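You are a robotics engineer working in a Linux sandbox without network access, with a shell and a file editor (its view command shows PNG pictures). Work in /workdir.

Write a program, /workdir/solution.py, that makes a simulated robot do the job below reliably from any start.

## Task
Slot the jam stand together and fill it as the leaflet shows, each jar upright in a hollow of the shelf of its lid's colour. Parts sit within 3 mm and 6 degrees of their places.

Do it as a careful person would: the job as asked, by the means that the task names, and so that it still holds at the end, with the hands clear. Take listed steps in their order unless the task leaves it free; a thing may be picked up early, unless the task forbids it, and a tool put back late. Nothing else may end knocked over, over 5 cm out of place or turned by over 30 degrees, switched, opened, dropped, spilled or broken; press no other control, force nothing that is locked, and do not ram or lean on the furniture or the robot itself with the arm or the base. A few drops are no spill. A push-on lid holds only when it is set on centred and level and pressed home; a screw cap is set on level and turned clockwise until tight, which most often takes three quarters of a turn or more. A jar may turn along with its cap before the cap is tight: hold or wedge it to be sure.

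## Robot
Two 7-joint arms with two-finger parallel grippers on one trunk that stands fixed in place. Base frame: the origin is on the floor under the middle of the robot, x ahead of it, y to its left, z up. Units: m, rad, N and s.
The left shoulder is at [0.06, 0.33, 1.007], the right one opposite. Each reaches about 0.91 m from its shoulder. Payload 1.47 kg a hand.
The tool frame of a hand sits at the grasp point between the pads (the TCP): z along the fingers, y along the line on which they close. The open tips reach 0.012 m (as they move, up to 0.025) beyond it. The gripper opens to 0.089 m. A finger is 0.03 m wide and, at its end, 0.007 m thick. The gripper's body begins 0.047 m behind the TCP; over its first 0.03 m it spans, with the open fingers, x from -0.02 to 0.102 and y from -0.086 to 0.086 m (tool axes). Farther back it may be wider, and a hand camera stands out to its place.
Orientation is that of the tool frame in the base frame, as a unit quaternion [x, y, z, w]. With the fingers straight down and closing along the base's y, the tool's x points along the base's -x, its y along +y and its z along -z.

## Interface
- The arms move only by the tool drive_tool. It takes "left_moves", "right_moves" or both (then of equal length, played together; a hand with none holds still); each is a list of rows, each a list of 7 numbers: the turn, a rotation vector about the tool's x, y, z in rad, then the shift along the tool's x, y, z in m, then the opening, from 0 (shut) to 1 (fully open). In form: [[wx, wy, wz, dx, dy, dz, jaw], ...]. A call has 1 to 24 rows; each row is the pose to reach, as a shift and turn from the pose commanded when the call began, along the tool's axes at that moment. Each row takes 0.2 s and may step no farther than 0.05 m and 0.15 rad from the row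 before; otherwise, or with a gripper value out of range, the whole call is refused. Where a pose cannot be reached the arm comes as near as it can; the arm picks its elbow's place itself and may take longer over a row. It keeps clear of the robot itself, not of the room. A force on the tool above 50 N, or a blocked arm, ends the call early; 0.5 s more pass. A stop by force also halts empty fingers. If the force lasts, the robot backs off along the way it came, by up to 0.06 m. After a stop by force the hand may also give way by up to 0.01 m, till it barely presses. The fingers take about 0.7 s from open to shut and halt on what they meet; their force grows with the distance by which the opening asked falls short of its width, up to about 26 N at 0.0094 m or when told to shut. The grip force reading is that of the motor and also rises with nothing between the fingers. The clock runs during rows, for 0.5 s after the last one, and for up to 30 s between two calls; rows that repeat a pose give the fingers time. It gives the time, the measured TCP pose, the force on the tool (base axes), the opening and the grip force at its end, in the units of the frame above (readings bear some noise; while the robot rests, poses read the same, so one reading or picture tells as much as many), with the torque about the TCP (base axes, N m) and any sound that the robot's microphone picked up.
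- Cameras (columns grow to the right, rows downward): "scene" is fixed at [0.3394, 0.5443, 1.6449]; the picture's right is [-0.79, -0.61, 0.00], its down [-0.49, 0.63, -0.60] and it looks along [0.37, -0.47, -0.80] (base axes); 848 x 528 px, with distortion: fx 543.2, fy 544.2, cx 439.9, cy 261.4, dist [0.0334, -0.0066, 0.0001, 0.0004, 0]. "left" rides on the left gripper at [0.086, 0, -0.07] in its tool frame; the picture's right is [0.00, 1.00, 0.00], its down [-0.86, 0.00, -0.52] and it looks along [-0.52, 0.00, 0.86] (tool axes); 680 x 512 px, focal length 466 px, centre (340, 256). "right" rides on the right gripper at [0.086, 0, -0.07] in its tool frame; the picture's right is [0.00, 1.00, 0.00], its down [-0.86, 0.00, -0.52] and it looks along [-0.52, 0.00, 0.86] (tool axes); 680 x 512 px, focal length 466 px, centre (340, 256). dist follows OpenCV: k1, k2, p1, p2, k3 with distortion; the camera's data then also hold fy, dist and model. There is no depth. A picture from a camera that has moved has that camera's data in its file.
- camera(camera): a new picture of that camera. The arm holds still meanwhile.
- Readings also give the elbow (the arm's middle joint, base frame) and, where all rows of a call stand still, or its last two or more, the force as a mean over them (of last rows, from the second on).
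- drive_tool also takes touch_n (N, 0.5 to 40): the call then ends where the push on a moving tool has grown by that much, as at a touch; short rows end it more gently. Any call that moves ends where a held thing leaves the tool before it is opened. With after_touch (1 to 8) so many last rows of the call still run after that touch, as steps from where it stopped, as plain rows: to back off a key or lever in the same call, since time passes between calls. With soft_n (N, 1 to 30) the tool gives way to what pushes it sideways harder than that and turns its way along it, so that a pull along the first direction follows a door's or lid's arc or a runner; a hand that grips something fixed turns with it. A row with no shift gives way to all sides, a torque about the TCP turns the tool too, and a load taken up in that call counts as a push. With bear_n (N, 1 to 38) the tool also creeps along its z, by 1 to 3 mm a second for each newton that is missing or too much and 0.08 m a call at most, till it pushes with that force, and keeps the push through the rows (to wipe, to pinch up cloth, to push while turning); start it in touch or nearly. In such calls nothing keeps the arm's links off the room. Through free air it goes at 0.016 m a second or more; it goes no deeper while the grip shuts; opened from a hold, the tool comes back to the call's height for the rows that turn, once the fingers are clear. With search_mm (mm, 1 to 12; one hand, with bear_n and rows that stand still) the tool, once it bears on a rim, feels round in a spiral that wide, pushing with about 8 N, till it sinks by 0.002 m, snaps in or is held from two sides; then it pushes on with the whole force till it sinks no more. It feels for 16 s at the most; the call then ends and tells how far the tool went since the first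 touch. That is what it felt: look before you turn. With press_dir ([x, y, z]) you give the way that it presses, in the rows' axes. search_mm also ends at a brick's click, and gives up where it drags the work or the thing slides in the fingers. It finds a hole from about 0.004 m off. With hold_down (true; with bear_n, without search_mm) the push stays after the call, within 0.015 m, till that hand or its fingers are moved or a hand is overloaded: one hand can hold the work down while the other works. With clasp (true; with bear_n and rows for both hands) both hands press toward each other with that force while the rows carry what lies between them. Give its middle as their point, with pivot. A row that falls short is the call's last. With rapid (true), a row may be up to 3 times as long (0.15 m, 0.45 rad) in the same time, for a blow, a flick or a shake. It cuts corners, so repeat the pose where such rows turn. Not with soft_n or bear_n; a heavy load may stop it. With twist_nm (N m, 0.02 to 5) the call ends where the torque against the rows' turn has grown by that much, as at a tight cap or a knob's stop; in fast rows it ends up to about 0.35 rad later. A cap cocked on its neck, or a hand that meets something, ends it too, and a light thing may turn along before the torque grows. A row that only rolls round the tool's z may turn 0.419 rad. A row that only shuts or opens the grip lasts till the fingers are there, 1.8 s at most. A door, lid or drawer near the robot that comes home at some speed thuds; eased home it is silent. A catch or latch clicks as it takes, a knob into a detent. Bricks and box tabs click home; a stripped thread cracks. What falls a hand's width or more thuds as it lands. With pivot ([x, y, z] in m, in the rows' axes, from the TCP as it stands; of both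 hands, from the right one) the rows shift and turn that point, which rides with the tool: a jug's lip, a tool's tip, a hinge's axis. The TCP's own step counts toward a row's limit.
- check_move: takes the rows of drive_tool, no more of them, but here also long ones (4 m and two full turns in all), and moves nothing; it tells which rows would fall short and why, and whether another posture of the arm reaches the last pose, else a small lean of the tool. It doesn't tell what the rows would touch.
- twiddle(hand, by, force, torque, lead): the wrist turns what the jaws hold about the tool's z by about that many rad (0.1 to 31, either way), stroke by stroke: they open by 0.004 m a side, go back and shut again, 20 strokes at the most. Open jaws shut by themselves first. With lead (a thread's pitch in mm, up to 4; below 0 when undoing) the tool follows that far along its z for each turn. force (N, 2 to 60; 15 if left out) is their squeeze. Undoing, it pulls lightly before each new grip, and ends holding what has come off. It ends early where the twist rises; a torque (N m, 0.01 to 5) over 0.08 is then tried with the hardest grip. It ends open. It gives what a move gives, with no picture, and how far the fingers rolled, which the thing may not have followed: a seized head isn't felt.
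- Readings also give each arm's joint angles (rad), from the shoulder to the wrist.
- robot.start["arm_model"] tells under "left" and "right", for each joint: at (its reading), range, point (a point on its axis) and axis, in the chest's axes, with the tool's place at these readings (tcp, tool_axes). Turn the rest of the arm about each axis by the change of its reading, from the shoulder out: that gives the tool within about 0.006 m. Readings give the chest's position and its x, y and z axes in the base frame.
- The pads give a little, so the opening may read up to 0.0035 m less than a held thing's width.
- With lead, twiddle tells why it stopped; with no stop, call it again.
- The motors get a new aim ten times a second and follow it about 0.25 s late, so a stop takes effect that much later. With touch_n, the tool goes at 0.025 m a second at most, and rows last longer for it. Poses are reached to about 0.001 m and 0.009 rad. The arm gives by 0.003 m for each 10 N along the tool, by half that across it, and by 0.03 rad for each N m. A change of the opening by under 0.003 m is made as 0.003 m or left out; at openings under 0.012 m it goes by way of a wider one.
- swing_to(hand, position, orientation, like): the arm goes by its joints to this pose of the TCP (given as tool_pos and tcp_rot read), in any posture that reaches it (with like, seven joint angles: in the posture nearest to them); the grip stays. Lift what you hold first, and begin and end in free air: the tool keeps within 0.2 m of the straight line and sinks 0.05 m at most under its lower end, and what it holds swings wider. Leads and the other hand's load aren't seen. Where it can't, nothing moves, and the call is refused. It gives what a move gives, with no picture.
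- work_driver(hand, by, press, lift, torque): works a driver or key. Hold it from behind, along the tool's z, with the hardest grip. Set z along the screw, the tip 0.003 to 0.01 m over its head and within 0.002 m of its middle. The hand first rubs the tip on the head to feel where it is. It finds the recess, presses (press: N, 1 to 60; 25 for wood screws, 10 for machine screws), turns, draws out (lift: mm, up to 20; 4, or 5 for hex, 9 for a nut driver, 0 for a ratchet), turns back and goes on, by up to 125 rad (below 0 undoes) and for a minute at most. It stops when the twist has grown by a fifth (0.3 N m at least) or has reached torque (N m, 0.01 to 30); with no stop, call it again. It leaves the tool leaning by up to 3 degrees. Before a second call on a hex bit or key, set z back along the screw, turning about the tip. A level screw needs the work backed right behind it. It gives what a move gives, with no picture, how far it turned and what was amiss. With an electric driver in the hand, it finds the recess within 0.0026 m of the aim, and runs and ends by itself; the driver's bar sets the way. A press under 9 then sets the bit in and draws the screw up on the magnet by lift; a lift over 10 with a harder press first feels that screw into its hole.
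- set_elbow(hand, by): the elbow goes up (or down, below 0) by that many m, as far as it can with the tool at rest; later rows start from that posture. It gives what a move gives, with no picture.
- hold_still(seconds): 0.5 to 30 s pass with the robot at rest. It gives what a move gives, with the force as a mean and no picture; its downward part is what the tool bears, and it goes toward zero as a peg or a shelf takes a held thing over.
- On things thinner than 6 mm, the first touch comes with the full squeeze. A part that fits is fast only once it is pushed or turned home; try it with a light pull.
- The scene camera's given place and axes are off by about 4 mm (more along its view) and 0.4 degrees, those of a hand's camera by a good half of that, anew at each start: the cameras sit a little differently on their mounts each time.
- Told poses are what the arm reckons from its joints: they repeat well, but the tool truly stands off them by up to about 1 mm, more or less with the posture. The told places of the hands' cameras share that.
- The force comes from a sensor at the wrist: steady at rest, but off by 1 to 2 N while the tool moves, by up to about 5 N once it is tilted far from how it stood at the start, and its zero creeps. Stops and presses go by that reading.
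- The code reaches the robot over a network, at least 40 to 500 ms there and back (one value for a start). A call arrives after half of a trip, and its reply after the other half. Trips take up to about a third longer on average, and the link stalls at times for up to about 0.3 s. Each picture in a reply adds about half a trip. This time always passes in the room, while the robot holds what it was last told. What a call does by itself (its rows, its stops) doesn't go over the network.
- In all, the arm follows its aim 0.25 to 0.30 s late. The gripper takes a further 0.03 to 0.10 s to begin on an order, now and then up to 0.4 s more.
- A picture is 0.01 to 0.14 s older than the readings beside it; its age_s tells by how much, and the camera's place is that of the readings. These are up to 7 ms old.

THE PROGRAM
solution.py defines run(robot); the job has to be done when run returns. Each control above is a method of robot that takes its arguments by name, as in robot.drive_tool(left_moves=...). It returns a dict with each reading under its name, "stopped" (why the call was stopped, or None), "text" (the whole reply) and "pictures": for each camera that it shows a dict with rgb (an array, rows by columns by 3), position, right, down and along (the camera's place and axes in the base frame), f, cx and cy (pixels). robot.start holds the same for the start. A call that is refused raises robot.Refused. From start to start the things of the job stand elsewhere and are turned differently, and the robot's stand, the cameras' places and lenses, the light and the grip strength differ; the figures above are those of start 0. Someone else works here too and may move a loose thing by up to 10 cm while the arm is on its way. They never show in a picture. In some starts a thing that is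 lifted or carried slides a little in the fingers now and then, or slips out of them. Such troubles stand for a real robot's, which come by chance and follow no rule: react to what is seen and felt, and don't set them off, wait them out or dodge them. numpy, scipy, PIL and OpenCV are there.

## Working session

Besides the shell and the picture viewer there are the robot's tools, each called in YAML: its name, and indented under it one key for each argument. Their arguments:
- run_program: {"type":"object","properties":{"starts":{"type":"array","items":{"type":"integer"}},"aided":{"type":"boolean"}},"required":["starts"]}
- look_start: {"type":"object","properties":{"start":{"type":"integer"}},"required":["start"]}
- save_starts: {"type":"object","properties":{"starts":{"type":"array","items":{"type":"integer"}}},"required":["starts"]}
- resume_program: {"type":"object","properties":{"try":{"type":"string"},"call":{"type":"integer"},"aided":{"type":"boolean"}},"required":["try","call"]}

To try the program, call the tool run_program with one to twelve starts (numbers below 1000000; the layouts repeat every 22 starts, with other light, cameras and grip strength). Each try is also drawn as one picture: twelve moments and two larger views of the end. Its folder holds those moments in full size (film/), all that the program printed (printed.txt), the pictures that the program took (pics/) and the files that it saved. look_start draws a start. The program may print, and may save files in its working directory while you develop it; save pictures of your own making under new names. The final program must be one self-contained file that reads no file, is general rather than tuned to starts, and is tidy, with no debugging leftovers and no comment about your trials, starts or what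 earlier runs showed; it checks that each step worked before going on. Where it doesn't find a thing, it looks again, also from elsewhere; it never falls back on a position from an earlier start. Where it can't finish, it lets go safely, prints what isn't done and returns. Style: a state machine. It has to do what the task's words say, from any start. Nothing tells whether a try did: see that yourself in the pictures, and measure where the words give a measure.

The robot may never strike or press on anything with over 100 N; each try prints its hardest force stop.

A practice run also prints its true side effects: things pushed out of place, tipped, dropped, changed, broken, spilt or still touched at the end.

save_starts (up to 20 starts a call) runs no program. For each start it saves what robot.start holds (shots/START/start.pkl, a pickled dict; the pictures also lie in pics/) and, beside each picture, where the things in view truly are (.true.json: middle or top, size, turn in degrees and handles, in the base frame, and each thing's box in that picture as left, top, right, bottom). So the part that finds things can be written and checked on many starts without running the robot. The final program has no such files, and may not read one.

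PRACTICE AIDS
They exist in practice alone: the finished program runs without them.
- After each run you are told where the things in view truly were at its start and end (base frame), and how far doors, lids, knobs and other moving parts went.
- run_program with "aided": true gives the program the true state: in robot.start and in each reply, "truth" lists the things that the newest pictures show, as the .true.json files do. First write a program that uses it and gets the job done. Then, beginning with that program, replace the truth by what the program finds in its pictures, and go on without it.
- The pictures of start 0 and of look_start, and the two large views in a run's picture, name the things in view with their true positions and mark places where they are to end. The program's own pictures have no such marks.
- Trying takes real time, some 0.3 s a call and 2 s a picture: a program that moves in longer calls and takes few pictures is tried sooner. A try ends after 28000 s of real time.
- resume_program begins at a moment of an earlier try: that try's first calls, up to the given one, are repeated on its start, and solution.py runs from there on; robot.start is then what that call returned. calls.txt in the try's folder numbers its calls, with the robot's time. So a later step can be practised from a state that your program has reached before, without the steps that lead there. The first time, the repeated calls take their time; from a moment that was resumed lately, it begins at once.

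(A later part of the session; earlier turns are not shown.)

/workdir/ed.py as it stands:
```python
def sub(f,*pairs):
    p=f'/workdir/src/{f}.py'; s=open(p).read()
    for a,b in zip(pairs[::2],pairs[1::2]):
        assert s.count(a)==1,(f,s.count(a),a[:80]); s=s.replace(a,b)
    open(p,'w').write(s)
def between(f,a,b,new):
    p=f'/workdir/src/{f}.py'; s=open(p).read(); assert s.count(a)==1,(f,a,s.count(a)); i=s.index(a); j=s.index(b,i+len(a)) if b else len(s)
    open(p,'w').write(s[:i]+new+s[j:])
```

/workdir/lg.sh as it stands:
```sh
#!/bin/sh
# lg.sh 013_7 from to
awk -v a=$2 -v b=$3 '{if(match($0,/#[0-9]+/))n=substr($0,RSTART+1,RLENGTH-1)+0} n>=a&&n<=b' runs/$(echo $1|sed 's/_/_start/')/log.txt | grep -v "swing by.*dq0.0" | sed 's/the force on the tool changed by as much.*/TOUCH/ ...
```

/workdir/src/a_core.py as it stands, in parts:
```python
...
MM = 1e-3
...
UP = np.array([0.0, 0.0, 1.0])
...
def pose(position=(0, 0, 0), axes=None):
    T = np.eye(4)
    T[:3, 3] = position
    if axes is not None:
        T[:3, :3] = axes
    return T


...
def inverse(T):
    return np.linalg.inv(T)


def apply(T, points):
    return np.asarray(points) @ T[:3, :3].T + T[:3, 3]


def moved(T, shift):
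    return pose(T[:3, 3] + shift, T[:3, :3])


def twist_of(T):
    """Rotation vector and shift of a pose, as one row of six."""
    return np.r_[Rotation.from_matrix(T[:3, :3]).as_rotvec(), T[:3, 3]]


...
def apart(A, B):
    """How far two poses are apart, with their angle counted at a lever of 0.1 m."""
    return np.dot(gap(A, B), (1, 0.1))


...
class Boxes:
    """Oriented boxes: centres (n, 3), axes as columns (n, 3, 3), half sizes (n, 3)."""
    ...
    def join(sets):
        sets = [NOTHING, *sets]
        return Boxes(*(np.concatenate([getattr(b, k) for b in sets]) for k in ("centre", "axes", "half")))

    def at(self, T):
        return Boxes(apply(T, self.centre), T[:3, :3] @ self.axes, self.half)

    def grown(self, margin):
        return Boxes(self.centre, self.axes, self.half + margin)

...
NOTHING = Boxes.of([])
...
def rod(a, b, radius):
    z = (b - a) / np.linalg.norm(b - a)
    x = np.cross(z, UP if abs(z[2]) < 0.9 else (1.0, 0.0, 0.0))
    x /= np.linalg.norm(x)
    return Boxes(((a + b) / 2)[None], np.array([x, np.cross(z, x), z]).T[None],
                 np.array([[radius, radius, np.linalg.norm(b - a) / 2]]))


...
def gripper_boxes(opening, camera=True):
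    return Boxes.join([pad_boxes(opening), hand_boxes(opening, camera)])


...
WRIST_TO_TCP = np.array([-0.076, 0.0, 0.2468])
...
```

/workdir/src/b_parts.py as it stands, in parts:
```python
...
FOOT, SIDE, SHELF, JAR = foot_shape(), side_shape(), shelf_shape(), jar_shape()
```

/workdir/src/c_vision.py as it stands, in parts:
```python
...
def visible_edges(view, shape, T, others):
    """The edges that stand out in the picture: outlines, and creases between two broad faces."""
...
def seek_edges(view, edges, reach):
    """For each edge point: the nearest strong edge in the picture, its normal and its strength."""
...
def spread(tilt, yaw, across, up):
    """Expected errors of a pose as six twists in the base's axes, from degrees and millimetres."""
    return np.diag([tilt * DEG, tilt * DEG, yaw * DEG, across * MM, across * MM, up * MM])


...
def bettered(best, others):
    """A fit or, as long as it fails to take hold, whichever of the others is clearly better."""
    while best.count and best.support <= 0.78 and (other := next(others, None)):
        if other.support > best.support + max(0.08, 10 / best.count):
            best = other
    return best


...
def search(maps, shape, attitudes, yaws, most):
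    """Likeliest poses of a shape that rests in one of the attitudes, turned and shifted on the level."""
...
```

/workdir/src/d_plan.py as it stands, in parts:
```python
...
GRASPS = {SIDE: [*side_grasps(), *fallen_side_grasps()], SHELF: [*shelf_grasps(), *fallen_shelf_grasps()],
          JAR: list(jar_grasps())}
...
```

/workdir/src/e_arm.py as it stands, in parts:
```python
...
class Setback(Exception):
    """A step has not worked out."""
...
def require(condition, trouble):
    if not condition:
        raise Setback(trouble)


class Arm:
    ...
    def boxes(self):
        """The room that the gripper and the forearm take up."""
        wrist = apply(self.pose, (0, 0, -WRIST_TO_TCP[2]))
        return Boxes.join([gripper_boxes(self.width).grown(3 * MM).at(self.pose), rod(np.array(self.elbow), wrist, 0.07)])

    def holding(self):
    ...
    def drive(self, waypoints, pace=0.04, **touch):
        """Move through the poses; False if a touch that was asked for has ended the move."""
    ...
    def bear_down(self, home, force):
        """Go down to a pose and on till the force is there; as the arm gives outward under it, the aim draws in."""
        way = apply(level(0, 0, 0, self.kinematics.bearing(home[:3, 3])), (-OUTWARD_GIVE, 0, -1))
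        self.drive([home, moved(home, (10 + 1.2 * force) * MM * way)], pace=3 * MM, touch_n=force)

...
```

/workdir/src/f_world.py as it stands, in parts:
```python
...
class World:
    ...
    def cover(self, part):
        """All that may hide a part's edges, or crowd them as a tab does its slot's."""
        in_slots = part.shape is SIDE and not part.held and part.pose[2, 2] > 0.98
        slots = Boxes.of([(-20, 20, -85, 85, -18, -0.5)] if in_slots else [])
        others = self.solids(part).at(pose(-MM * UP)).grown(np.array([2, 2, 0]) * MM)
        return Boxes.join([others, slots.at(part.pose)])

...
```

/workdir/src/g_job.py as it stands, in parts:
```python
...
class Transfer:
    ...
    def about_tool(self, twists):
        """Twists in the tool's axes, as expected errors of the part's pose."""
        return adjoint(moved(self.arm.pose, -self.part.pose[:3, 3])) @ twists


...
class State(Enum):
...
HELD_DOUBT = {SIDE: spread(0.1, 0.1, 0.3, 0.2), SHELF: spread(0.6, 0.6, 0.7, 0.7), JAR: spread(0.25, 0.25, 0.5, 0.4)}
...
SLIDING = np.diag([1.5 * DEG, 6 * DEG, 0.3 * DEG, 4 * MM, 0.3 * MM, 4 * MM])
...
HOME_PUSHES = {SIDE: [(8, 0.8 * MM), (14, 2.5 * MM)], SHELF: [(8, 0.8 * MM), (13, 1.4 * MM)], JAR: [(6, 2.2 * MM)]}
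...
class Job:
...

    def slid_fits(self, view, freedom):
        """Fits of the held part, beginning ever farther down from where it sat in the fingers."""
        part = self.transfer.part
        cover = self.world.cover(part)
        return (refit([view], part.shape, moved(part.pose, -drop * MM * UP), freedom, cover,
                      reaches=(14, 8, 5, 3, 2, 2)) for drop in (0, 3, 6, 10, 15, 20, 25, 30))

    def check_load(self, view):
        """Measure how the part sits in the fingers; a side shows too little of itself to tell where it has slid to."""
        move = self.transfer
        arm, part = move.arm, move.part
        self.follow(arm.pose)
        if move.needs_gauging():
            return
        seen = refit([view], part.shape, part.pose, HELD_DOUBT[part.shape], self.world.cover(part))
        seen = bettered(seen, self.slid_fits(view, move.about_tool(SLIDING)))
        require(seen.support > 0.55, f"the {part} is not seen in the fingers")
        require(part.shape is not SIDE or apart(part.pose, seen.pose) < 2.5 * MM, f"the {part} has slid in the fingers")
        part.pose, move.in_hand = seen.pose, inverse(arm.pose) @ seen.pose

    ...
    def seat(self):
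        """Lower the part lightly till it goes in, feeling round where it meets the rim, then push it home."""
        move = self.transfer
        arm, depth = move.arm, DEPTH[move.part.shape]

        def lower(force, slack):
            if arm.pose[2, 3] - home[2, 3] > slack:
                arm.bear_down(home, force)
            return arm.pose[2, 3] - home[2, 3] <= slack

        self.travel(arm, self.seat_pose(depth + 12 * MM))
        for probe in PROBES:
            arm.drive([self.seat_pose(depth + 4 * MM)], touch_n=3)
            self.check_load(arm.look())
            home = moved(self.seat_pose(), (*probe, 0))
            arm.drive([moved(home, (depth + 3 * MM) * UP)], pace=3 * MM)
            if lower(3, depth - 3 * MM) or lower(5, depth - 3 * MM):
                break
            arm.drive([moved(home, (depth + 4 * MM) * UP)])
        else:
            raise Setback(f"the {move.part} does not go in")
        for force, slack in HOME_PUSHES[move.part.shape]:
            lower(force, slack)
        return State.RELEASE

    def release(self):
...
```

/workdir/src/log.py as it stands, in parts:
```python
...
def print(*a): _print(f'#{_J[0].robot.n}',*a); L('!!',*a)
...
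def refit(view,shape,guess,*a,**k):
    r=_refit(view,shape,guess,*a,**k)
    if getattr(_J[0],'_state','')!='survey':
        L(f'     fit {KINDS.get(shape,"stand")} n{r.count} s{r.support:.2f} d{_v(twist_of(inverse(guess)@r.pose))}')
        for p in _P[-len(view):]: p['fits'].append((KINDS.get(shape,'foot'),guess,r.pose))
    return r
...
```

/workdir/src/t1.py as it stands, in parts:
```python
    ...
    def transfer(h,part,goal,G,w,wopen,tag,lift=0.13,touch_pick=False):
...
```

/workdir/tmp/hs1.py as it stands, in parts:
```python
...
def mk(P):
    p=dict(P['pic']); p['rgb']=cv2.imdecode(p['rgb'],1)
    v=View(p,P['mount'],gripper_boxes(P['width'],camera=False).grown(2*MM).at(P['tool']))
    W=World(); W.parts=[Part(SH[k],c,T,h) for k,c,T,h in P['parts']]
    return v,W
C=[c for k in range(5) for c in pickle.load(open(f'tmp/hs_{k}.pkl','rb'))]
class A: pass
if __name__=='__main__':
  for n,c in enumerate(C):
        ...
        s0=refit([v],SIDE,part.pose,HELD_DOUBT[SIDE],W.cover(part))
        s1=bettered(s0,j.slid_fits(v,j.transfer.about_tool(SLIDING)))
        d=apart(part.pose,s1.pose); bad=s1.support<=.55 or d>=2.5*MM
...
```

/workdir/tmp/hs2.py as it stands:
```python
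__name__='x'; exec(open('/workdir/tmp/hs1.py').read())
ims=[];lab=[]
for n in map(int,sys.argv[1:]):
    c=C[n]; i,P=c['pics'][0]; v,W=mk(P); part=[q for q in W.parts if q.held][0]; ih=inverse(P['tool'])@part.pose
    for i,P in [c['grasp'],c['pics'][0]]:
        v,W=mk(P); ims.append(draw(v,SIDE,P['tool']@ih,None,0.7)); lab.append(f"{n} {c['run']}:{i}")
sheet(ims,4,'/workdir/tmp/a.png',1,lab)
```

View /workdir/tmp/a.png

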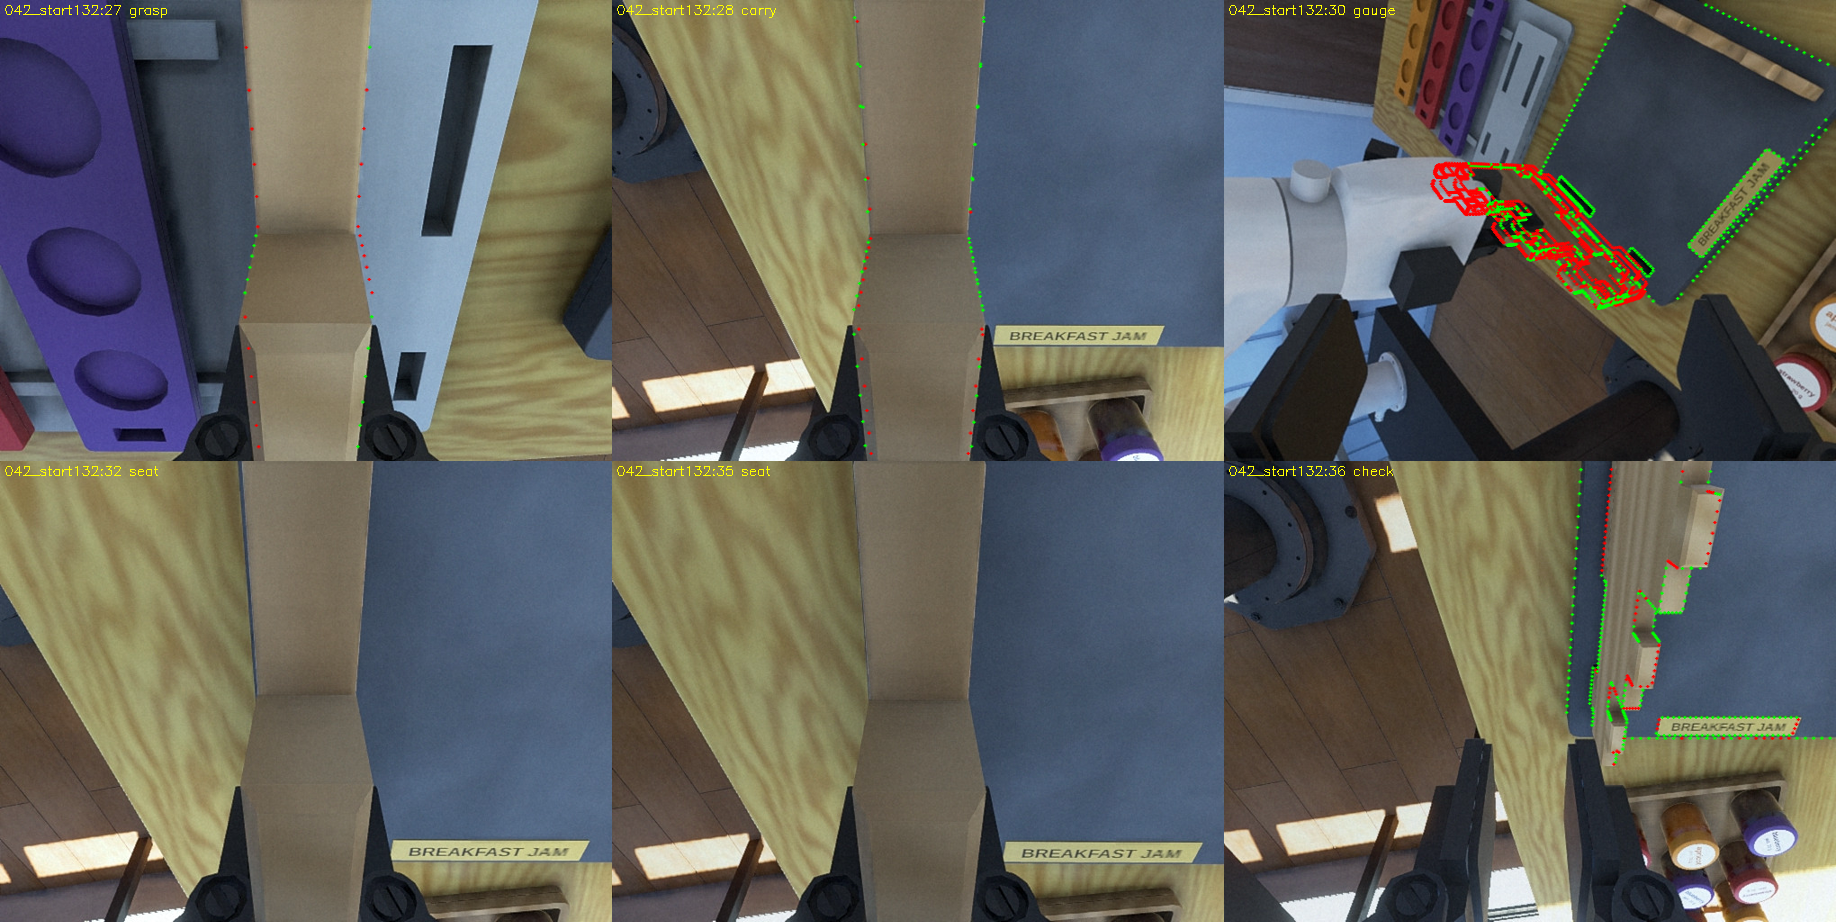

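```bash
cd /workdir && sed -i "s/^if __name__=='__main__':/if 'LIB' not in globals():/" tmp/hs1.py && sed -i "s/^__name__='x';/LIB=1;/" tmp/hs2.py && python3 tmp/hs2.py 19 59 131 134 147 152
```

```text
(no output)
```

View /workdir/tmp/a.png

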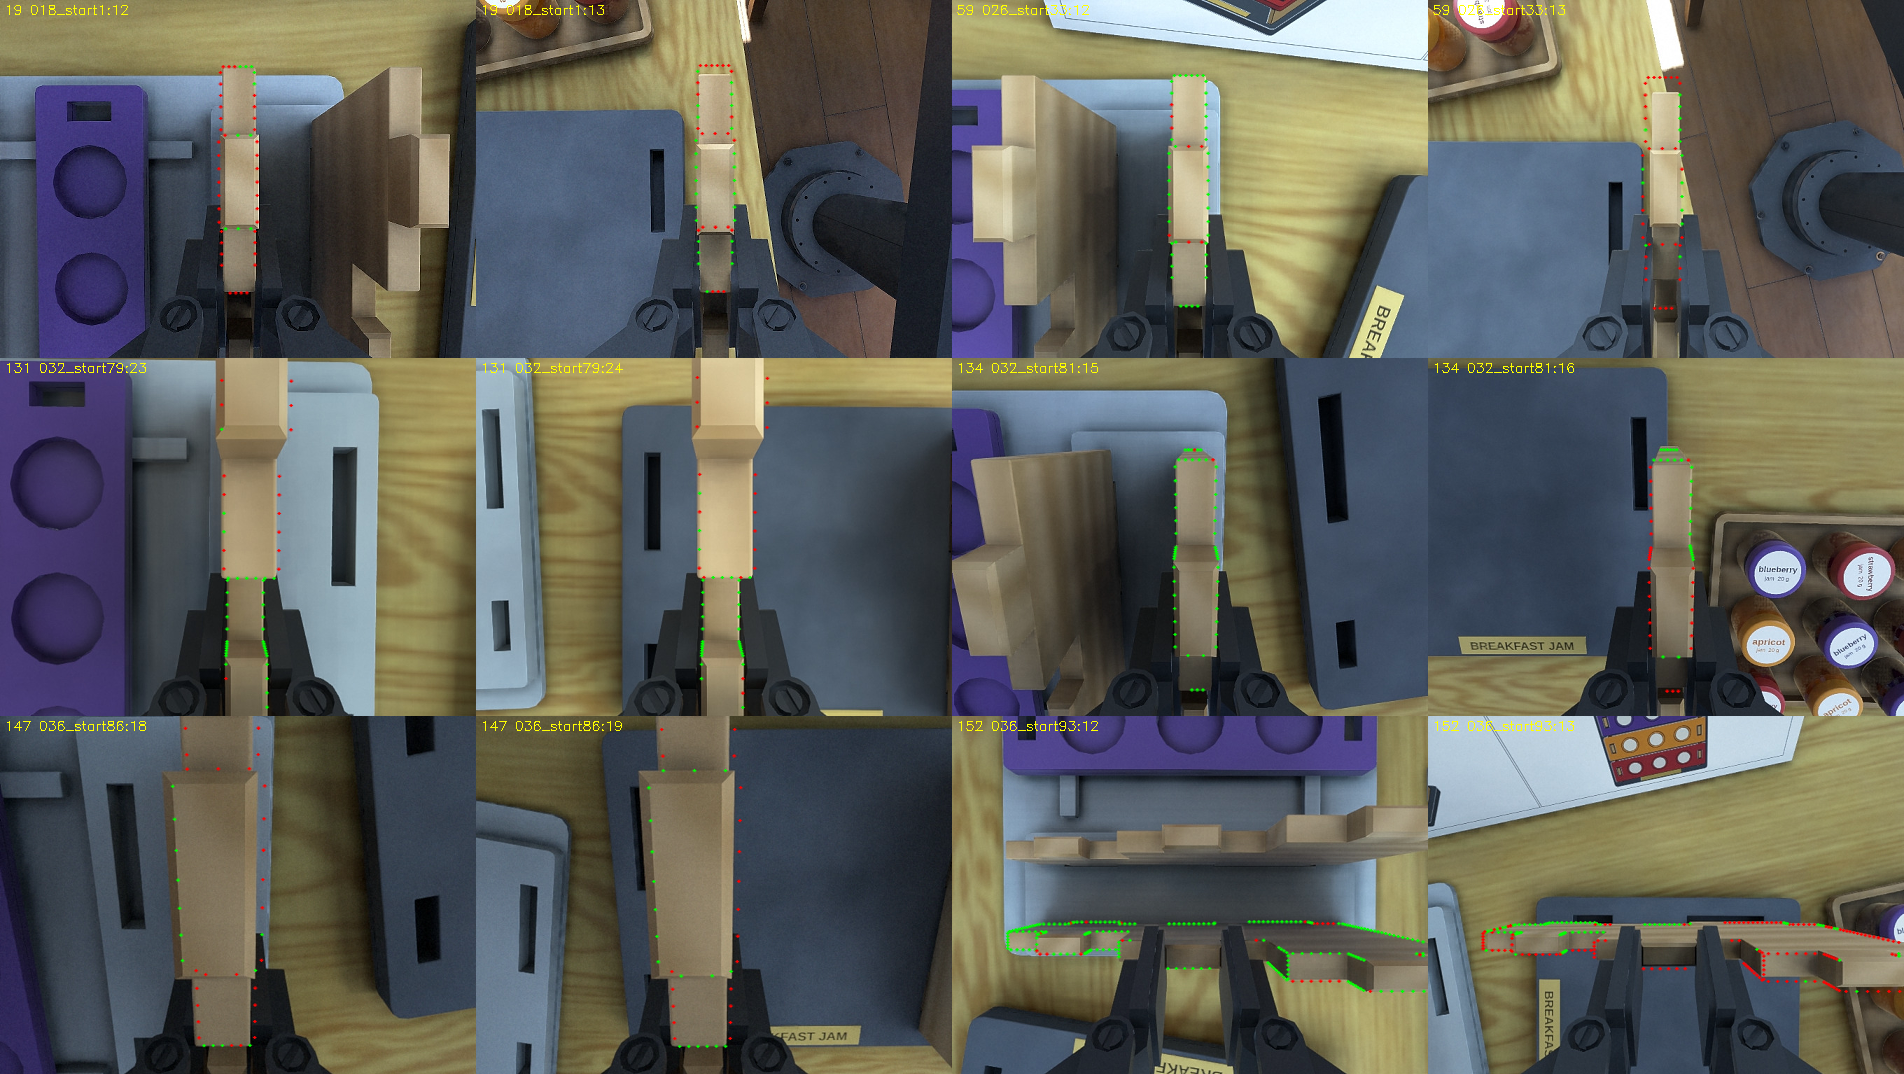

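```bash
cd /workdir && cat > tmp/hs3.py <<'E'
LIB=1; exec(open('/workdir/tmp/hs1.py').read())
R=[]
for n,c in enumerate(C):
    if not c['grasp']: continue
    i,P=c['pics'][0]; v,W=mk(P); part=[q for q in W.parts if q.held][0]; ih=inverse(P['tool'])@part.pose
    G=c['grasp'][1]; g,_=mk(G)
    e=visible_edges(g,SIDE,G['tool']@ih,NOTHING)
    f0,n0,s0=seek_edges(g,e.at(G['tool']@ih),8); f1,n1,s1=seek_edges(v,e.at(P['tool']@ih),8)
    d=abs(((f1-f0)*n0).sum(1)); w=s0*s1
    a=[(w*(d<t)).sum()/w.sum() for t in(.5,1,1.5)]
    sg=refit([g],SIDE,G['tool']@ih,HELD_DOUBT[SIDE],NOTHING).support; sv=refit([v],SIDE,P['tool']@ih,HELD_DOUBT[SIDE],NOTHING).support
    R.append((a[1],n,c['run'],a,sg,sv))
AL=(19,41,59,79,85,106,128,131,134,147,152,158,159,163)
for k,r in enumerate(sorted(R)):
    if k<32 or r[1] in AL: print(k,r[1],r[2],np.array(r[3]),'%.2f %.2f'%r[4:],'ALARM'*(r[1] in AL))
E
time python3 tmp/hs3.py
```

```text
0 163 042_start132 [0.05 0.05 0.47] 0.70 0.62 ALARM
1 106 028_start67 [0.   0.08 0.14] 0.92 0.43 ALARM
2 59 026_start33 [0.02 0.1  0.18] 0.88 0.49 ALARM
3 159 036_start99 [0.1  0.11 0.2 ] 0.73 0.62 ALARM
4 41 025_start25 [0.   0.14 0.24] 0.87 0.45 ALARM
5 134 032_start81 [0.27 0.29 0.55] 0.93 0.73 ALARM
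6 128 032_start78 [0.22 0.31 0.5 ] 0.89 0.63 ALARM
7 139 036_start101 [0.19 0.31 0.55] 0.56 0.79 
8 143 036_start82 [0.27 0.36 0.54] 0.79 0.80 
9 32 018_start19 [0.2  0.37 0.6 ] 0.74 0.80 
10 50 026_start26 [0.18 0.37 0.75] 0.90 0.84 
11 80 027_start42 [0.23 0.38 0.66] 0.71 0.78 
12 85 027_start47 [0.33 0.41 0.41] 0.79 0.46 ALARM
13 25 018_start14 [0.25 0.42 0.61] 0.94 0.83 
14 172 042_start147 [0.25 0.43 0.59] 0.76 0.79 
15 79 027_start42 [0.26 0.44 0.56] 0.94 0.53 ALARM
16 149 036_start88 [0.1  0.45 0.83] 0.75 0.72 
17 3 015_start12 [0.12 0.45 0.62] 0.87 0.89 
18 151 036_start89 [0.26 0.45 0.71] 0.94 0.96 
19 48 026_start23 [0.3  0.45 0.87] 0.76 0.83 
20 152 036_start93 [0.23 0.46 0.62] 0.81 0.62 ALARM
21 62 026_start34 [0.21 0.46 0.66] 0.83 0.89 
22 121 032_start74 [0.32 0.46 0.6 ] 0.91 0.76 
23 1 015_start11 [0.32 0.46 0.55] 0.76 0.77 
24 113 028_start70 [0.28 0.47 0.76] 0.83 0.85 
25 100 028_start64 [0.23 0.49 0.74] 0.79 0.94 
26 19 018_start1 [0.24 0.49 0.69] 0.63 0.56 ALARM
27 68 027_start23 [0.29 0.49 0.9 ] 0.74 0.72 
28 57 026_start32 [0.35 0.49 0.57] 0.93 0.85 
29 74 027_start35 [0.34 0.5  0.76] 0.98 0.83 
30 137 036_start100 [0.32 0.5  0.82] 0.80 0.81 
31 168 042_start137 [0.23 0.5  0.8 ] 0.84 0.84 
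35 158 036_start99 [0.28 0.53 0.73] 0.90 0.50 ALARM
86 147 036_start86 [0.45 0.74 0.8 ] 0.55 0.57 ALARM
173 131 032_start79 [0.95 0.98 0.98] 0.71 0.58 ALARM
real	0m12.890s
user	0m12.841s
sys	0m0.243s
```

```bash
cd /workdir && cat > tmp/hs4.py <<'E'
LIB=1; exec(open('/workdir/tmp/hs1.py').read())
for n in (131,147,159,163,24,64,86,117, 19,41,59,79,85,106,128,134,152,158):
    c=C[n]
    i,P=c['pics'][0]; v,W=mk(P); part=[q for q in W.parts if q.held][0]; T=part.pose; out=[]
    for D,st,re in ((HELD_DOUBT[SIDE],12,(8,5,3,2,2)),(HELD_DOUBT[SIDE],12,(14,8,5,3,2,2)),(spread(.2,.2,.6,.6),12,(8,5,3,2,2)),(spread(.2,.2,.6,.6),12,(14,8,5,3,2,2)),(spread(.3,.3,.7,.7),30,(8,5,3,2,2))):
        s=refit([v],SIDE,T,D,W.cover(part),st,re); out.append('%.2f d%.1f'%(s.support,apart(T,s.pose)*1e3))
    print(n,c['run'],' | '.join(out),twist_of(inverse(T)@s.pose)*1e3)
E
time python3 tmp/hs4.py; grep -n "def apart" -A6 src/a_core.py
```

```text
131 032_start79 0.58 d0.5 | 0.58 d0.5 | 0.98 d1.6 | 0.98 d1.6 | 0.98 d1.8 [ 1.46 -7.38  8.12  0.66  0.12  0.27]
147 036_start86 0.57 d0.1 | 0.76 d0.6 | 0.57 d0.1 | 0.76 d0.7 | 0.57 d0.2 [ 0.2  -0.39  0.05  0.1   0.03 -0.01]
159 036_start99 0.62 d0.5 | 0.54 d0.4 | 0.58 d0.8 | 0.57 d0.8 | 0.57 d0.9 [-1.42 -0.48  2.54  0.5   0.13 -0.36]
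163 042_start132 0.62 d0.5 | 0.71 d0.8 | 0.93 d1.6 | 0.92 d1.6 | 0.90 d1.8 [ 0.76 -0.59  3.96 -0.32  0.47  1.24]
24 018_start13 0.91 d0.5 | 0.76 d0.6 | 0.83 d0.7 | 0.93 d0.5 | 0.78 d1.1 [ 1.85 -3.32 -0.16  0.73  0.14 -0.03]
64 026_start36 0.68 d0.5 | 0.66 d0.5 | 0.74 d0.5 | 0.83 d1.0 | 0.79 d1.2 [ 3.99  2.12 -5.21 -0.49  0.08  0.18]
86 027_start47 0.69 d0.5 | 0.69 d0.5 | 0.75 d0.9 | 0.69 d0.5 | 0.76 d1.2 [ 3.16 -0.51 -1.47  0.43  0.59  0.47]
117 032_start72 0.64 d0.5 | 0.64 d0.5 | 0.64 d0.6 | 0.64 d0.6 | 0.64 d0.7 [-0.61  1.68  1.28 -0.15  0.48 -0.14]
19 018_start1 0.56 d0.2 | 0.38 d0.7 | 0.57 d0.7 | 0.68 d2.5 | 0.81 d2.9 [-1.4  -1.01 -2.16  0.02 -1.71 -1.95]
41 025_start25 0.45 d0.4 | 0.54 d0.8 | 0.53 d0.8 | 0.53 d0.8 | 0.53 d0.8 [ 1.15 -2.85 -0.19 -0.46 -0.24 -0.1 ]
59 026_start33 0.49 d0.4 | 0.48 d0.4 | 0.51 d0.8 | 0.51 d0.8 | 0.51 d0.9 [ 3.26 -1.53 -2.42 -0.2  -0.08  0.4 ]
79 027_start42 0.53 d0.4 | 0.53 d0.4 | 0.81 d1.9 | 0.81 d1.9 | 0.81 d2.0 [-1.34 -0.06 -1.12  0.07 -0.99 -1.56]
85 027_start47 0.46 d0.7 | 0.46 d0.7 | 0.44 d0.8 | 0.43 d0.8 | 0.45 d0.9 [ 2.17  0.31 -3.1   0.17 -0.44  0.03]
106 028_start67 0.43 d0.4 | 0.43 d0.4 | 0.44 d0.4 | 0.45 d0.5 | 0.43 d0.5 [-1.26  1.69  1.06  0.05  0.24  0.01]
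128 032_start78 0.63 d0.4 | 0.73 d0.6 | 0.74 d0.7 | 0.76 d1.3 | 0.74 d0.8 [-1.87  0.96  2.22  0.1   0.01 -0.49]
134 032_start81 0.73 d0.4 | 0.83 d1.1 | 0.78 d1.4 | 0.83 d1.3 | 0.87 d1.2 [ 2.94  2.02  1.09  0.16 -0.27 -0.72]
152 036_start93 0.62 d0.7 | 0.62 d0.7 | 0.89 d3.2 | 0.89 d3.2 | 0.89 d3.4 [ 3.   -1.2   3.21 -0.18  0.38 -2.93]
158 036_start99 0.50 d0.1 | 0.56 d0.8 | 0.50 d0.6 | 0.66 d2.2 | 0.79 d2.5 [-0.84  0.32 -1.15 -0.12 -1.59 -1.74]
82:def apart(A, B):
83-    """How far two poses are apart, with their angle counted at a lever of 0.1 m."""
84-    return np.dot(gap(A, B), (1, 0.1))
85-
86-
87-def blend(A, B, share):
88-    return A @ from_twist(twist_of(inverse(A) @ B) * share)
real	0m13.138s
user	0m13.237s
sys	0m0.096s
```

```bash
cd /workdir && cat > tmp/rh.py <<'E'
import glob,re,collections
H=collections.defaultdict(list)
for f in sorted(glob.glob('runs/0[2-4]*/log.txt')):
    run=f.split('/')[1]
    if run[:3] in('020','023','024'): continue
    L=open(f).read().split('\n'); what=None
    for k,l in enumerate(L):
        m=re.match(r'  == (?:\w+ )??(side|shelf|jar) ',l)
        if m: what=m.group(1)+(' relay' if 'RELAY' in l else '')
        if l.startswith('RELEASE'):
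            m=re.search(r'home\[(\S+) (\S+) (\S+)\]',L[k-1])
            if m: H[what].append((float(m.group(3)),run[:3]+'_'+run[9:],l.split()[1]))
for w,v in H.items(): print(w,len(v),sorted(v)[::-1][:12])
E
python3 tmp/rh.py
```

```text
side 145 [(8.8, '042_132', '#147'), (3.4, '027_47', '#76'), (2.3, '036_88', '#121'), (1.8, '028_67', '#57'), (1.2, '028_65', '#57'), (1.1, '030_66', '#93'), (1.1, '026_33', '#65'), (1.0, '025_24', '#61'), (0.9, '027_44', '#82'), (0.9, '025_22', '#81'), (0.8, '032_73', '#57'), (0.8, '028_63', '#52')]
shelf 185 [(6.9, '036_84', '#116'), (2.0, '025_27', '#218'), (1.5, '025_27', '#175'), (1.4, '025_29', '#178'), (1.4, '025_25', '#165'), (1.3, '032_77', '#144'), (1.3, '032_75', '#168'), (1.3, '032_72', '#146'), (1.3, '028_65', '#218'), (1.3, '028_64', '#105'), (1.3, '028_63', '#153'), (1.3, '026_40', '#112')]
jar 500 [(2.0, '032_75', '#503'), (1.7, '028_71', '#611'), (1.3, '036_93', '#426'), (1.3, '032_75', '#626'), (1.2, '032_72', '#764'), (1.1, '032_72', '#624'), (1.1, '028_65', '#381'), (1.1, '027_49', '#546'), (1.0, '036_99', '#289'), (1.0, '036_84', '#447'), (1.0, '032_77', '#505'), (1.0, '027_44', '#295')]
shelf relay 10 [(0.8, '032_81', '#148'), (0.7, '032_76', '#168'), (0.4, '027_37', '#147'), (0.4, '026_32', '#139'), (0.1, '036_86', '#152'), (0.0, '026_40', '#148'), (-0.1, '028_64', '#140'), (-0.2, '036_84', '#152'), (-0.4, '027_42', '#146'), (-0.6, '028_62', '#149')]
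jar relay 2 [(0.5, '032_78', '#648'), (-0.0, '031_68', '#31')]
```

```bash
cd /workdir && cat > tmp/e1.py <<'E'
exec(open('/workdir/ed.py').read())
sub('g_job','''    def slid_fits(self, view, freedom):
        """Fits of the held part, beginning ever farther down from where it sat in the fingers."""
        part = self.transfer.part
        cover = self.world.cover(part)
        return (refit([view], part.shape, moved(part.pose, -drop * MM * UP), freedom, cover,
                      reaches=(14, 8, 5, 3, 2, 2)) for drop in (0, 3, 6, 10, 15, 20, 25, 30))
''','''    def slid_fits(self, view, freedom, drops=(0, 3, 6, 10, 15, 20, 25, 30)):
        """Fits of the held part, beginning so many millimetres down from where it sat in the fingers."""
        part = self.transfer.part
        cover = self.world.cover(part)
        return (refit([view], part.shape, moved(part.pose, -drop * MM * UP), freedom, cover,
                      reaches=(14, 8, 5, 3, 2, 2)) for drop in drops)
''','''        seen = bettered(seen, self.slid_fits(view, move.about_tool(SLIDING)))
''','''        seen = bettered(seen, self.slid_fits(view, 2.2 * HELD_DOUBT[part.shape], [0]))
        seen = bettered(seen, self.slid_fits(view, move.about_tool(SLIDING)))
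''','''        def lower(force, slack):
            if arm.pose[2, 3] - home[2, 3] > slack:
                arm.bear_down(home, force)
            return arm.pose[2, 3] - home[2, 3] <= slack
''','''        def lower(pushes):
            """Push with each force in turn where the part is higher than the slack; returns the height left."""
            for force, slack in pushes:
                if arm.pose[2, 3] - home[2, 3] > slack:
                    arm.bear_down(home, force)
            return arm.pose[2, 3] - home[2, 3]
''','''            if lower(3, depth - 3 * MM) or lower(5, depth - 3 * MM):
                break
            arm.drive([moved(home, (depth + 4 * MM) * UP)])
        else:
            raise Setback(f"the {move.part} does not go in")
        for force, slack in HOME_PUSHES[move.part.shape]:
            lower(force, slack)
        return State.RELEASE
''','''            entered = lower([(3, depth - 3 * MM), (5, depth - 3 * MM)]) <= depth - 3 * MM
            if entered and lower(HOME_PUSHES[move.part.shape]) < 0.6 * depth:
                return State.RELEASE
            arm.drive([moved(home, (depth + 4 * MM) * UP)])
            require(not entered, f"the {move.part} sticks")
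        raise Setback(f"the {move.part} does not go in")
''')
sub('e_arm','''        wrist = apply(self.pose, (0, 0, -WRIST_TO_TCP[2]))
        return Boxes.join([gripper_boxes(self.width).grown(3 * MM).at(self.pose), rod(np.array(self.elbow), wrist, 0.07)])
''','''        forearm = rod(np.array(self.elbow), apply(self.pose, (0, 0, -WRIST_TO_TCP[2])), 0.07)
        return Boxes.join([gripper_boxes(self.width).grown(3 * MM).at(self.pose), forearm])
''')
E
python3 tmp/e1.py && sed -i 's/        s1=bettered(s0,j.slid_fits/        s0=bettered(s0,j.slid_fits(v,2.2*HELD_DOUBT[SIDE],[0]))\n        s1=bettered(s0,j.slid_fits/' tmp/hs1.py && python3 tmp/hs1.py | grep ALARM
```

```text
19 018_start1 at [ 0.13 26.55 74.19] lean 30 camy 66 13: n50 s0.56/0.88 d5.2 ALARM
41 025_start25 at [ 0.06 26.99 74.47] lean 30 camy 67 13: n50 s0.45/0.76 d8.6 ALARM
59 026_start33 at [ 0.39 27.03 74.83] lean 30 camy 66 13: n49 s0.49/0.85 d19.1 ALARM
79 027_start42 at [-0.24 27.05 74.85] lean 30 camy 67 13: n50 s0.53/0.90 d3.3 ALARM
85 027_start47 at [ 0.91 26.78 74.66] lean 30 camy 66 13: n50 s0.46/0.83 d15.3 ALARM
106 028_start67 at [ 0.97 26.72 74.18] lean 30 camy 66 13: n51 s0.43/0.72 d10.9 ALARM
128 032_start78 at [ 0.29 26.55 74.16] lean 30 camy 66 13: n52 s0.63/0.91 d6.9 ALARM
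134 032_start81 at [ 0.48 30.95 76.05] lean 15 camy 96 16: n58 s0.73/0.95 d7.0 ALARM
147 036_start86 at [-0.09  3.52 48.46] lean 15 camy 69 19: n39 s0.57/0.91 d5.8 ALARM
159 036_start99 at [ 0.3   3.94 48.31] lean 15 camy 69 19: n37 s0.62/0.90 d6.7 ALARM
162 042_start132 at [-22.45  60.88  86.04] lean 45 camy 60 15: n141 s0.84/0.84 d0.7 | 16: n144 s0.28/0.89 d8.7 ALARM
```

```bash
cd /workdir && cat > tmp/hs5.py <<'E'
LIB=1; exec(open('/workdir/tmp/hs1.py').read())
import collections
REAL=(19,41,59,79,85,106,128,134,152,158,162)
G=collections.defaultdict(list)
for n,c in enumerate(C):
    i,P=c['pics'][0]; T=[q for q in P['parts'] if q[3]][0][2]; g=inverse(T)@P['tool']
    k=min(range(len(GRASPS[SIDE])),key=lambda k:apart(GRASPS[SIDE][k].tool,g)); G[k].append((n in REAL,i<16,c['run']))
for k,v in sorted(G.items()):
    g=GRASPS[SIDE][k].tool; print(k,g[:3,3]*1e3,'z',g[:3,2],'camy %.0f'%(apply(g,(0.086,0,-0.07))[1]*1e3),'cost %.2f'%GRASPS[SIDE][k].cost,'n',len(v),'first',sum(x[1] for x in v),'slid',sum(x[0] for x in v))
E
python3 tmp/hs5.py; grep -h "== side" runs/038_start200/log.txt
```

```text
8 [ 0.   35.   76.77] z [ 0.  0. -1.] camy -51 cost 0.28 n 3 first 3 slid 0
42 [ 0.    8.   58.77] z [ 0.  0. -1.] camy 94 cost 0.38 n 2 first 0 slid 0
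55 [-0.    3.74 48.21] z [ 0.    0.26 -0.97] camy 69 cost 0.11 n 79 first 0 slid 0
58 [-0.   30.74 76.21] z [ 0.    0.26 -0.97] camy 96 cost 0.28 n 21 first 13 slid 1
65 [ -0.   -33.24  46.56] z [ 0.    0.5  -0.87] camy 6 cost 0.47 n 5 first 5 slid 0
68 [-0.   -0.24 46.56] z [ 0.    0.5  -0.87] camy 39 cost 0.13 n 2 first 0 slid 0
71 [-0.   26.76 74.56] z [ 0.    0.5  -0.87] camy 66 cost 0.30 n 41 first 40 slid 8
75 [ -0.   -71.65  35.95] z [ 0.    0.71 -0.71] camy -60 cost 1.97 n 1 first 1 slid 0
81 [-0.   -3.65 43.95] z [ 0.    0.71 -0.71] camy 8 cost 0.27 n 4 first 0 slid 0
88 [ -0.   -74.26  32.54] z [ 0.    0.87 -0.5 ] camy -92 cost 2.24 n 6 first 4 slid 0
100 [-12.34   0.    89.47] z [ 0.5   0.   -0.87] camy 0 cost 1.07 n 5 first 5 slid 0
103 [12.34 -0.   89.47] z [-0.5   0.   -0.87] camy 0 cost 1.07 n 5 first 4 slid 1
106 [-22.61  61.    85.89] z [ 0.71  0.   -0.71] camy 61 cost 1.50 n 1 first 1 slid 1
  == side right cost 0.7 lean 0 at[0.0 35.0 76.8] w9 from[339.9 107.0 768.6] to[389.9 31.7 770.0] 
  == side right cost 0.5 lean 15 at[-0.0 3.7 48.2] w9 from[340.4 152.1 768.3] to[418.7 -158.7 769.9] 
```

```bash
cd /workdir && cat br.sh; tail -25 runs/032_start74/printed.txt; echo; tail -12 runs/032_start81/printed.txt
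```

```text
#!/bin/sh
# brief log: states, plans, finds, setbacks
./lg.sh $1 $2 $3 | grep -E "^!!|==|found|forget|SOUND|REFUSED|^(SEEK|INSPECT|PRESS)| off " | cut -c1-150
#178 press [('1.9', 'purple shelf', -1)]
#236 press [('1.5', 'red shelf', -3)]
#254 press [('6.1', 'purple shelf', -1)]
#270 press [('2.6', 'purple shelf', -1)]
#322 CARRY: the part left the fingers
#348 APPROACH: the purple jar is not where it was
#362 GRASP: the fingers met something above the purple jar
#376 GRASP: the fingers met something above the purple jar
#390 GRASP: the fingers met something above the purple jar
#403 Not done: still to be put in: purple jar, purple jar, orange jar, orange jar, orange jar, red jar, red jar, red jar
#404 t 869.6 MB 462

#33 missing [('jar', 'purple')]
#261 CARRY: the part left the fingers
#318 Not done: still to be put in: purple jar, orange jar, orange jar, orange jar, red jar, red jar, red jar
#319 t 658.8 MB 461
```

```bash
cd /workdir && sh lg.sh 032_74 322 403 | grep -vE "fit (stand|shelf|side|foot)| swing " | cut -c1-170 | head -120; ls runs/032_start74 runs/032_start74/film
```

```text
  #322 SOUND ['heard: thud']
  #322 t578 r n31  at[672.7 -138.0 983.3] err[45.4 -150.2 14.8] F[0.4 0.4 -0.1] w49.9 injected drop [0.7 0.5 -0.6 1.4 0.4 1.1 -0.5]
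!! CARRY: the part left the fingers
RECOVER #322 t578
  #323 t579 r n2  at[672.5 -137.7 983.8] err[-0.3 0.1 0.3] F[0.3 0.4 0.1] w27.3  
  #324 t580 r n3  at[672.7 -136.9 1062.7] err[-0.1 0.9 -0.8] F[-0.4 1.0 -0.6] w27.3  
     forget purple jar [674.9 -137.4 983.2]
SEEK #324 t580
  #325 t584 r n15  at[657.5 -276.6 997.0] err[-0.4 -0.4 -0.5] F[1.0 1.0 0.4] w88.9  [0.5 0.2 -0.6 1.9 1.1 0.9 -0.9]
  #326 pic 75 right
  #327 t588 r n14  at[529.1 -182.5 982.0] err[-0.5 0.8 0.7] F[1.4 1.2 -0.5] w88.9  [-0.1 -0.2 0.4 2.4 2.9 0.1 -2.8]
  #328 pic 76 right
  #329 t591 r n14  at[581.1 -33.1 997.3] err[-0.1 0.4 -0.1] F[0.6 0.9 -0.8] w88.9  [-1.9 -0.7 2.5 1.2 2.8 -0.9 -2.7]
  #330 pic 77 right
     fit jar n351 s0.91 d[-4.9 0.2 -0.0 0.1 -0.0 0.3]
     fit jar n173 s0.83 d[-1.2 0.2 0.0 0.5 0.7 -0.4]
     fit jar n407 s0.87 d[10.5 -7.5 -0.0 0.2 -0.1 -0.1]
     fit jar n242 s0.88 d[-1.5 -2.7 0.0 -0.1 0.0 0.0]
     fit jar n393 s0.83 d[-2.6 -0.8 -0.0 -0.2 0.1 0.2]
     fit jar n401 s0.87 d[14.7 2.2 -0.1 -0.1 0.9 0.1]
     fit jar n349 s0.90 d[-1.2 -0.7 -0.0 0.0 0.0 -0.0]
     fit jar n393 s0.84 d[-0.5 -0.1 -0.0 -0.0 -0.0 -0.1]
     fit jar n407 s0.87 d[2.0 -1.8 -0.0 -0.0 -0.0 -0.0]
     fit jar n242 s0.88 d[-1.3 -1.3 0.0 -0.0 -0.0 -0.1]
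     fit jar n401 s0.86 d[4.0 0.9 -0.0 -0.0 -0.1 -0.0]
     fit jar n175 s0.84 d[-1.1 -0.1 0.0 0.0 -0.0 -0.0]
SEEK #330 t591
  #331 t618 r n4  at[580.9 -33.5 1100.0] err[-0.3 0.0 0.0] F[-0.1 0.9 -0.7] w88.9  
  #333 t624 r n9  at[690.8 -413.4 1001.9] err[-0.2 0.5 0.0] F[0.9 1.2 0.3] w88.9  [-0.7 0.4 0.5 1.7 0.6 0.9 -0.6]
  #334 pic 78 right
  #335 t628 r n14  at[562.2 -319.7 981.9] err[-0.0 0.3 0.1] F[1.3 1.3 -0.6] w88.9  [-0.7 -0.3 0.7 2.5 2.3 0.2 -2.1]
  #336 pic 79 right
  #337 t632 r n15  at[614.7 -170.9 993.4] err[0.4 0.3 0.1] F[0.6 0.9 -0.9] w88.9  [-2.0 -0.6 2.4 1.6 2.6 -0.7 -2.4]
  #338 pic 80 right
     found purple jar at[884.3 -163.0 768.7] z[49.1 -87.1 -0.2]
     fit jar n419 s0.88 d[2.7 0.5 -0.0 -0.2 0.5 -0.1]
     fit jar n414 s0.88 d[1.1 -4.3 -0.0 -0.2 0.4 0.0]
     fit jar n409 s0.84 d[0.1 -0.0 -0.0 -0.3 0.7 0.1]
     fit jar n425 s0.89 d[1.7 2.8 0.0 -0.1 0.5 0.1]
     fit jar n403 s0.91 d[2.9 1.7 -0.0 -0.1 0.4 0.0]
     fit jar n415 s0.86 d[0.9 -2.9 0.0 0.2 1.0 0.2]
     fit jar n396 s0.87 d[-1.5 -2.6 0.0 -0.1 0.5 0.2]
     fit jar n408 s0.84 d[-0.0 -0.1 -0.0 0.0 0.0 -0.0]
     fit jar n423 s0.89 d[0.2 1.6 0.0 0.0 0.0 -0.0]
     fit jar n415 s0.89 d[0.6 0.2 -0.0 0.0 0.0 -0.0]
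     fit jar n415 s0.86 d[0.4 -1.0 0.0 -0.0 -0.0 -0.0]
     fit jar n414 s0.88 d[0.1 -0.9 0.0 -0.0 0.0 -0.0]
     fit jar n396 s0.87 d[-0.2 -0.7 0.0 0.0 0.0 -0.0]
     fit jar n401 s0.91 d[0.6 0.4 -0.0 0.0 0.0 -0.0]
PLAN #338 t632
  == purple jar right cost 4.6 lean 90 at[-19.9 0.0 -21.0] w42 from[884.3 -163.0 768.7] to[551.2 -30.5 1159.0] PASS lean 10 at[-2.1 -0.0 -0.3]
APPROACH #338 t632
  #339 t660 r n4  at[614.2 -170.9 1100.0] err[-0.1 0.3 0.0] F[0.8 1.1 -1.1] w50.8  
  #341 t670 r n16  at[863.0 -150.9 893.6] err[-0.3 0.2 -0.6] F[0.9 1.1 0.0] w50.8  [0.0 1.0 0.3 1.0 0.0 0.5 -0.4]
  #343 pic 81 right
     fit jar n81 s0.78 d[9.1 -7.4 0.0 -0.4 -0.6 0.1]
  #344 t674 r n8  at[863.6 -149.7 833.1] err[0.8 1.4 7.0] F[0.1 1.5 5.5] w52.8  
  #345 t676 r n9  at[845.8 -152.1 1092.7] err[1.7 2.0 -7.3] F[0.9 1.4 -0.1] w50.8  [0.1 0.9 0.3 0.7 0.0 0.9 -0.3]
  #347 t681 r n18  at[862.8 -150.9 828.6] err[0.0 0.2 2.5] F[-1.1 1.0 4.9] w51.3  [0.0 1.1 0.3 1.1 0.0 0.4 -0.5]
  #348 pic 82 right
     fit jar n77 s0.42 d[-0.0 0.1 -0.0 -0.2 -0.2 -0.5]
!! APPROACH: the purple jar is not where it was
RECOVER #348 t681
  #349 t683 r n2  at[862.3 -151.6 826.9] err[-0.5 -0.5 0.8] F[-0.9 0.7 2.8] w51.3  
  #350 t685 r n3  at[862.6 -150.8 905.0] err[-0.2 0.3 -1.1] F[0.9 1.0 0.0] w50.8  
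     forget purple jar [883.7 -163.4 768.6]
SEEK #350 t685
  #351 t690 r n17  at[838.0 -304.0 996.6] err[-0.3 -0.1 0.3] F[1.2 1.0 0.1] w88.9  [-0.4 0.8 0.5 1.2 0.4 0.7 -0.4]
  #352 pic 83 right
  #353 t693 r n13  at[737.8 -206.6 981.4] err[0.3 -0.9 -0.0] F[1.6 1.6 -0.7] w88.9  [-0.3 0.5 0.7 2.0 0.6 -0.4 -0.7]
  #354 pic 84 right
  #355 t696 r n14  at[788.9 -56.5 995.4] err[-0.2 -0.2 -0.1] F[0.8 1.1 -0.9] w88.9  [1.1 1.1 -1.2 1.2 0.5 0.7 -0.0]
  #356 pic 85 right
     found purple jar at[875.6 -167.7 767.7] z[45.2 -89.2 0.6]
     fit jar n316 s0.74 d[-0.5 -0.5 -0.2 0.5 -0.3 -0.3]
     fit jar n143 s0.89 d[-0.3 -0.1 0.1 0.1 -0.0 0.1]
     fit jar n78 s0.86 d[-0.0 0.9 0.5 0.1 0.2 -0.4]
     fit jar n95 s0.72 d[-1.4 -2.6 -1.4 -1.0 -0.2 1.3]
     fit jar n316 s0.83 d[0.3 1.2 -0.3 -0.1 0.0 0.0]
PLAN #356 t696
  == purple jar right cost 5.0 lean 90 at[-19.9 0.0 -21.0] w42 from[875.6 -167.4 767.2] to[551.2 -31.2 1159.0] PASS lean 10 at[-2.1 -0.0 -0.3]
APPROACH #356 t696
  #357 t726 r n18  at[854.8 -154.0 892.2] err[0.5 -0.2 0.0] F[1.0 1.0 -0.1] w50.8  [0.5 1.0 -0.5 1.1 1.0 0.6 -0.9]
  #359 pic 86 right
     fit jar n79 s0.89 d[-21.2 18.1 0.2 0.2 0.3 0.6]
  #360 t729 r n8  at[854.6 -155.6 823.5] err[-0.1 -0.4 -0.7] F[0.9 1.1 -0.1] w50.8  
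  #361 pic 87 right
     fit jar n77 s0.87 d[0.2 -0.1 0.0 -0.1 -0.0 -0.1]
GRASP #361 t729
  #362 t731 r n2 T3 at[855.1 -154.4 810.9] err[0.4 0.9 28.6] F[1.2 1.0 0.0] w50.8  TOUCH
!! GRASP: the fingers met something above the purple jar
RECOVER #362 t731
  #363 t732 r n2  at[854.7 -154.7 811.2] err[0.1 0.5 0.1] F[0.9 1.1 -0.2] w50.8  
  #364 t734 r n3  at[854.8 -155.1 892.0] err[0.2 0.1 0.9] F[1.0 1.0 0.0] w50.8  
     forget purple jar [876.0 -167.7 767.3]
SEEK #364 t734
  #365 t738 r n18  at[830.6 -308.6 996.9] err[0.1 -0.5 0.6] F[1.0 0.9 0.1] w88.9  [0.1 0.8 -0.4 1.2 1.2 1.0 -0.7]
  #366 pic 88 right
  #367 t741 r n13  at[730.0 -209.1 982.2] err[0.2 0.8 0.8] F[1.3 1.0 -0.6] w88.9  [0.6 0.4 -0.4 1.8 2.2 0.1 -2.0]
  #368 pic 89 right
  #369 t745 r n14  at[781.6 -60.6 995.6] err[0.2 -0.0 0.1] F[0.7 0.9 -1.0] w88.9  [1.2 1.1 -1.3 1.2 0.6 0.7 -0.1]
  #370 pic 90 right
     found purple jar at[875.9 -168.3 768.5] z[47.2 -88.2 0.3]
     fit jar n316 s0.80 d[-0.2 0.1 0.2 0.0 -0.1 -0.0]
     fit jar n143 s0.84 d[0.0 -0.0 0.1 0.1 -0.0 -0.0]
     fit jar n78 s0.92 d[-0.1 0.1 -0.1 -0.1 0.0 0.0]
     fit jar n95 s0.68 d[0.1 -0.1 -0.1 -0.0 -0.1 0.0]
     fit jar n316 s0.81 d[0.1 0.1 0.2 -0.0 -0.0 -0.0]
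PLAN #370 t745
  == purple jar right cost 5.4 lean 90 at[-19.9 0.0 -21.0] w42 from[875.9 -168.3 768.4] to[551.2 -31.0 1159.0] PASS lean 10 at[-2.1 -0.0 -0.3]
APPROACH #370 t745
  #371 t774 r n19  at[855.6 -154.8 894.5] err[-0.1 0.0 -0.1] F[0.8 0.9 -0.1] w50.8  [0.5 1.1 -0.7 1.0 1.0 0.8 -0.8]
  #373 pic 91 right
     fit jar n78 s0.86 d[-1.2 0.6 -0.0 0.1 -0.2 -0.1]
  #374 t777 r n8  at[855.3 -155.5 826.0] err[-0.4 -0.5 -0.4] F[0.9 1.1 0.3] w50.8  
  #375 pic 92 right
     fit jar n78 s0.87 d[-0.1 0.1 0.0 0.2 0.3 -0.5]
GRASP #375 t777
  #376 t779 r n2 T3 at[855.8 -155.1 810.0] err[-0.0 -0.6 25.6] F[0.8 1.0 0.0] w50.8  TOUCH
!! GRASP: the fingers met something above the purple jar
runs/032_start74:
calls.txt
film
film.png
log.txt
pics
pics.pkl
plans.pkl
printed.txt
solution.py

runs/032_start74/film:
00_0s.png
01_42s.png
02_64s.png
03_118s.png
04_172s.png
05_213s.png
06_300s.png
07_373s.png
08_522s.png
09_733s.png
10_819s.png
11_870s.png
```

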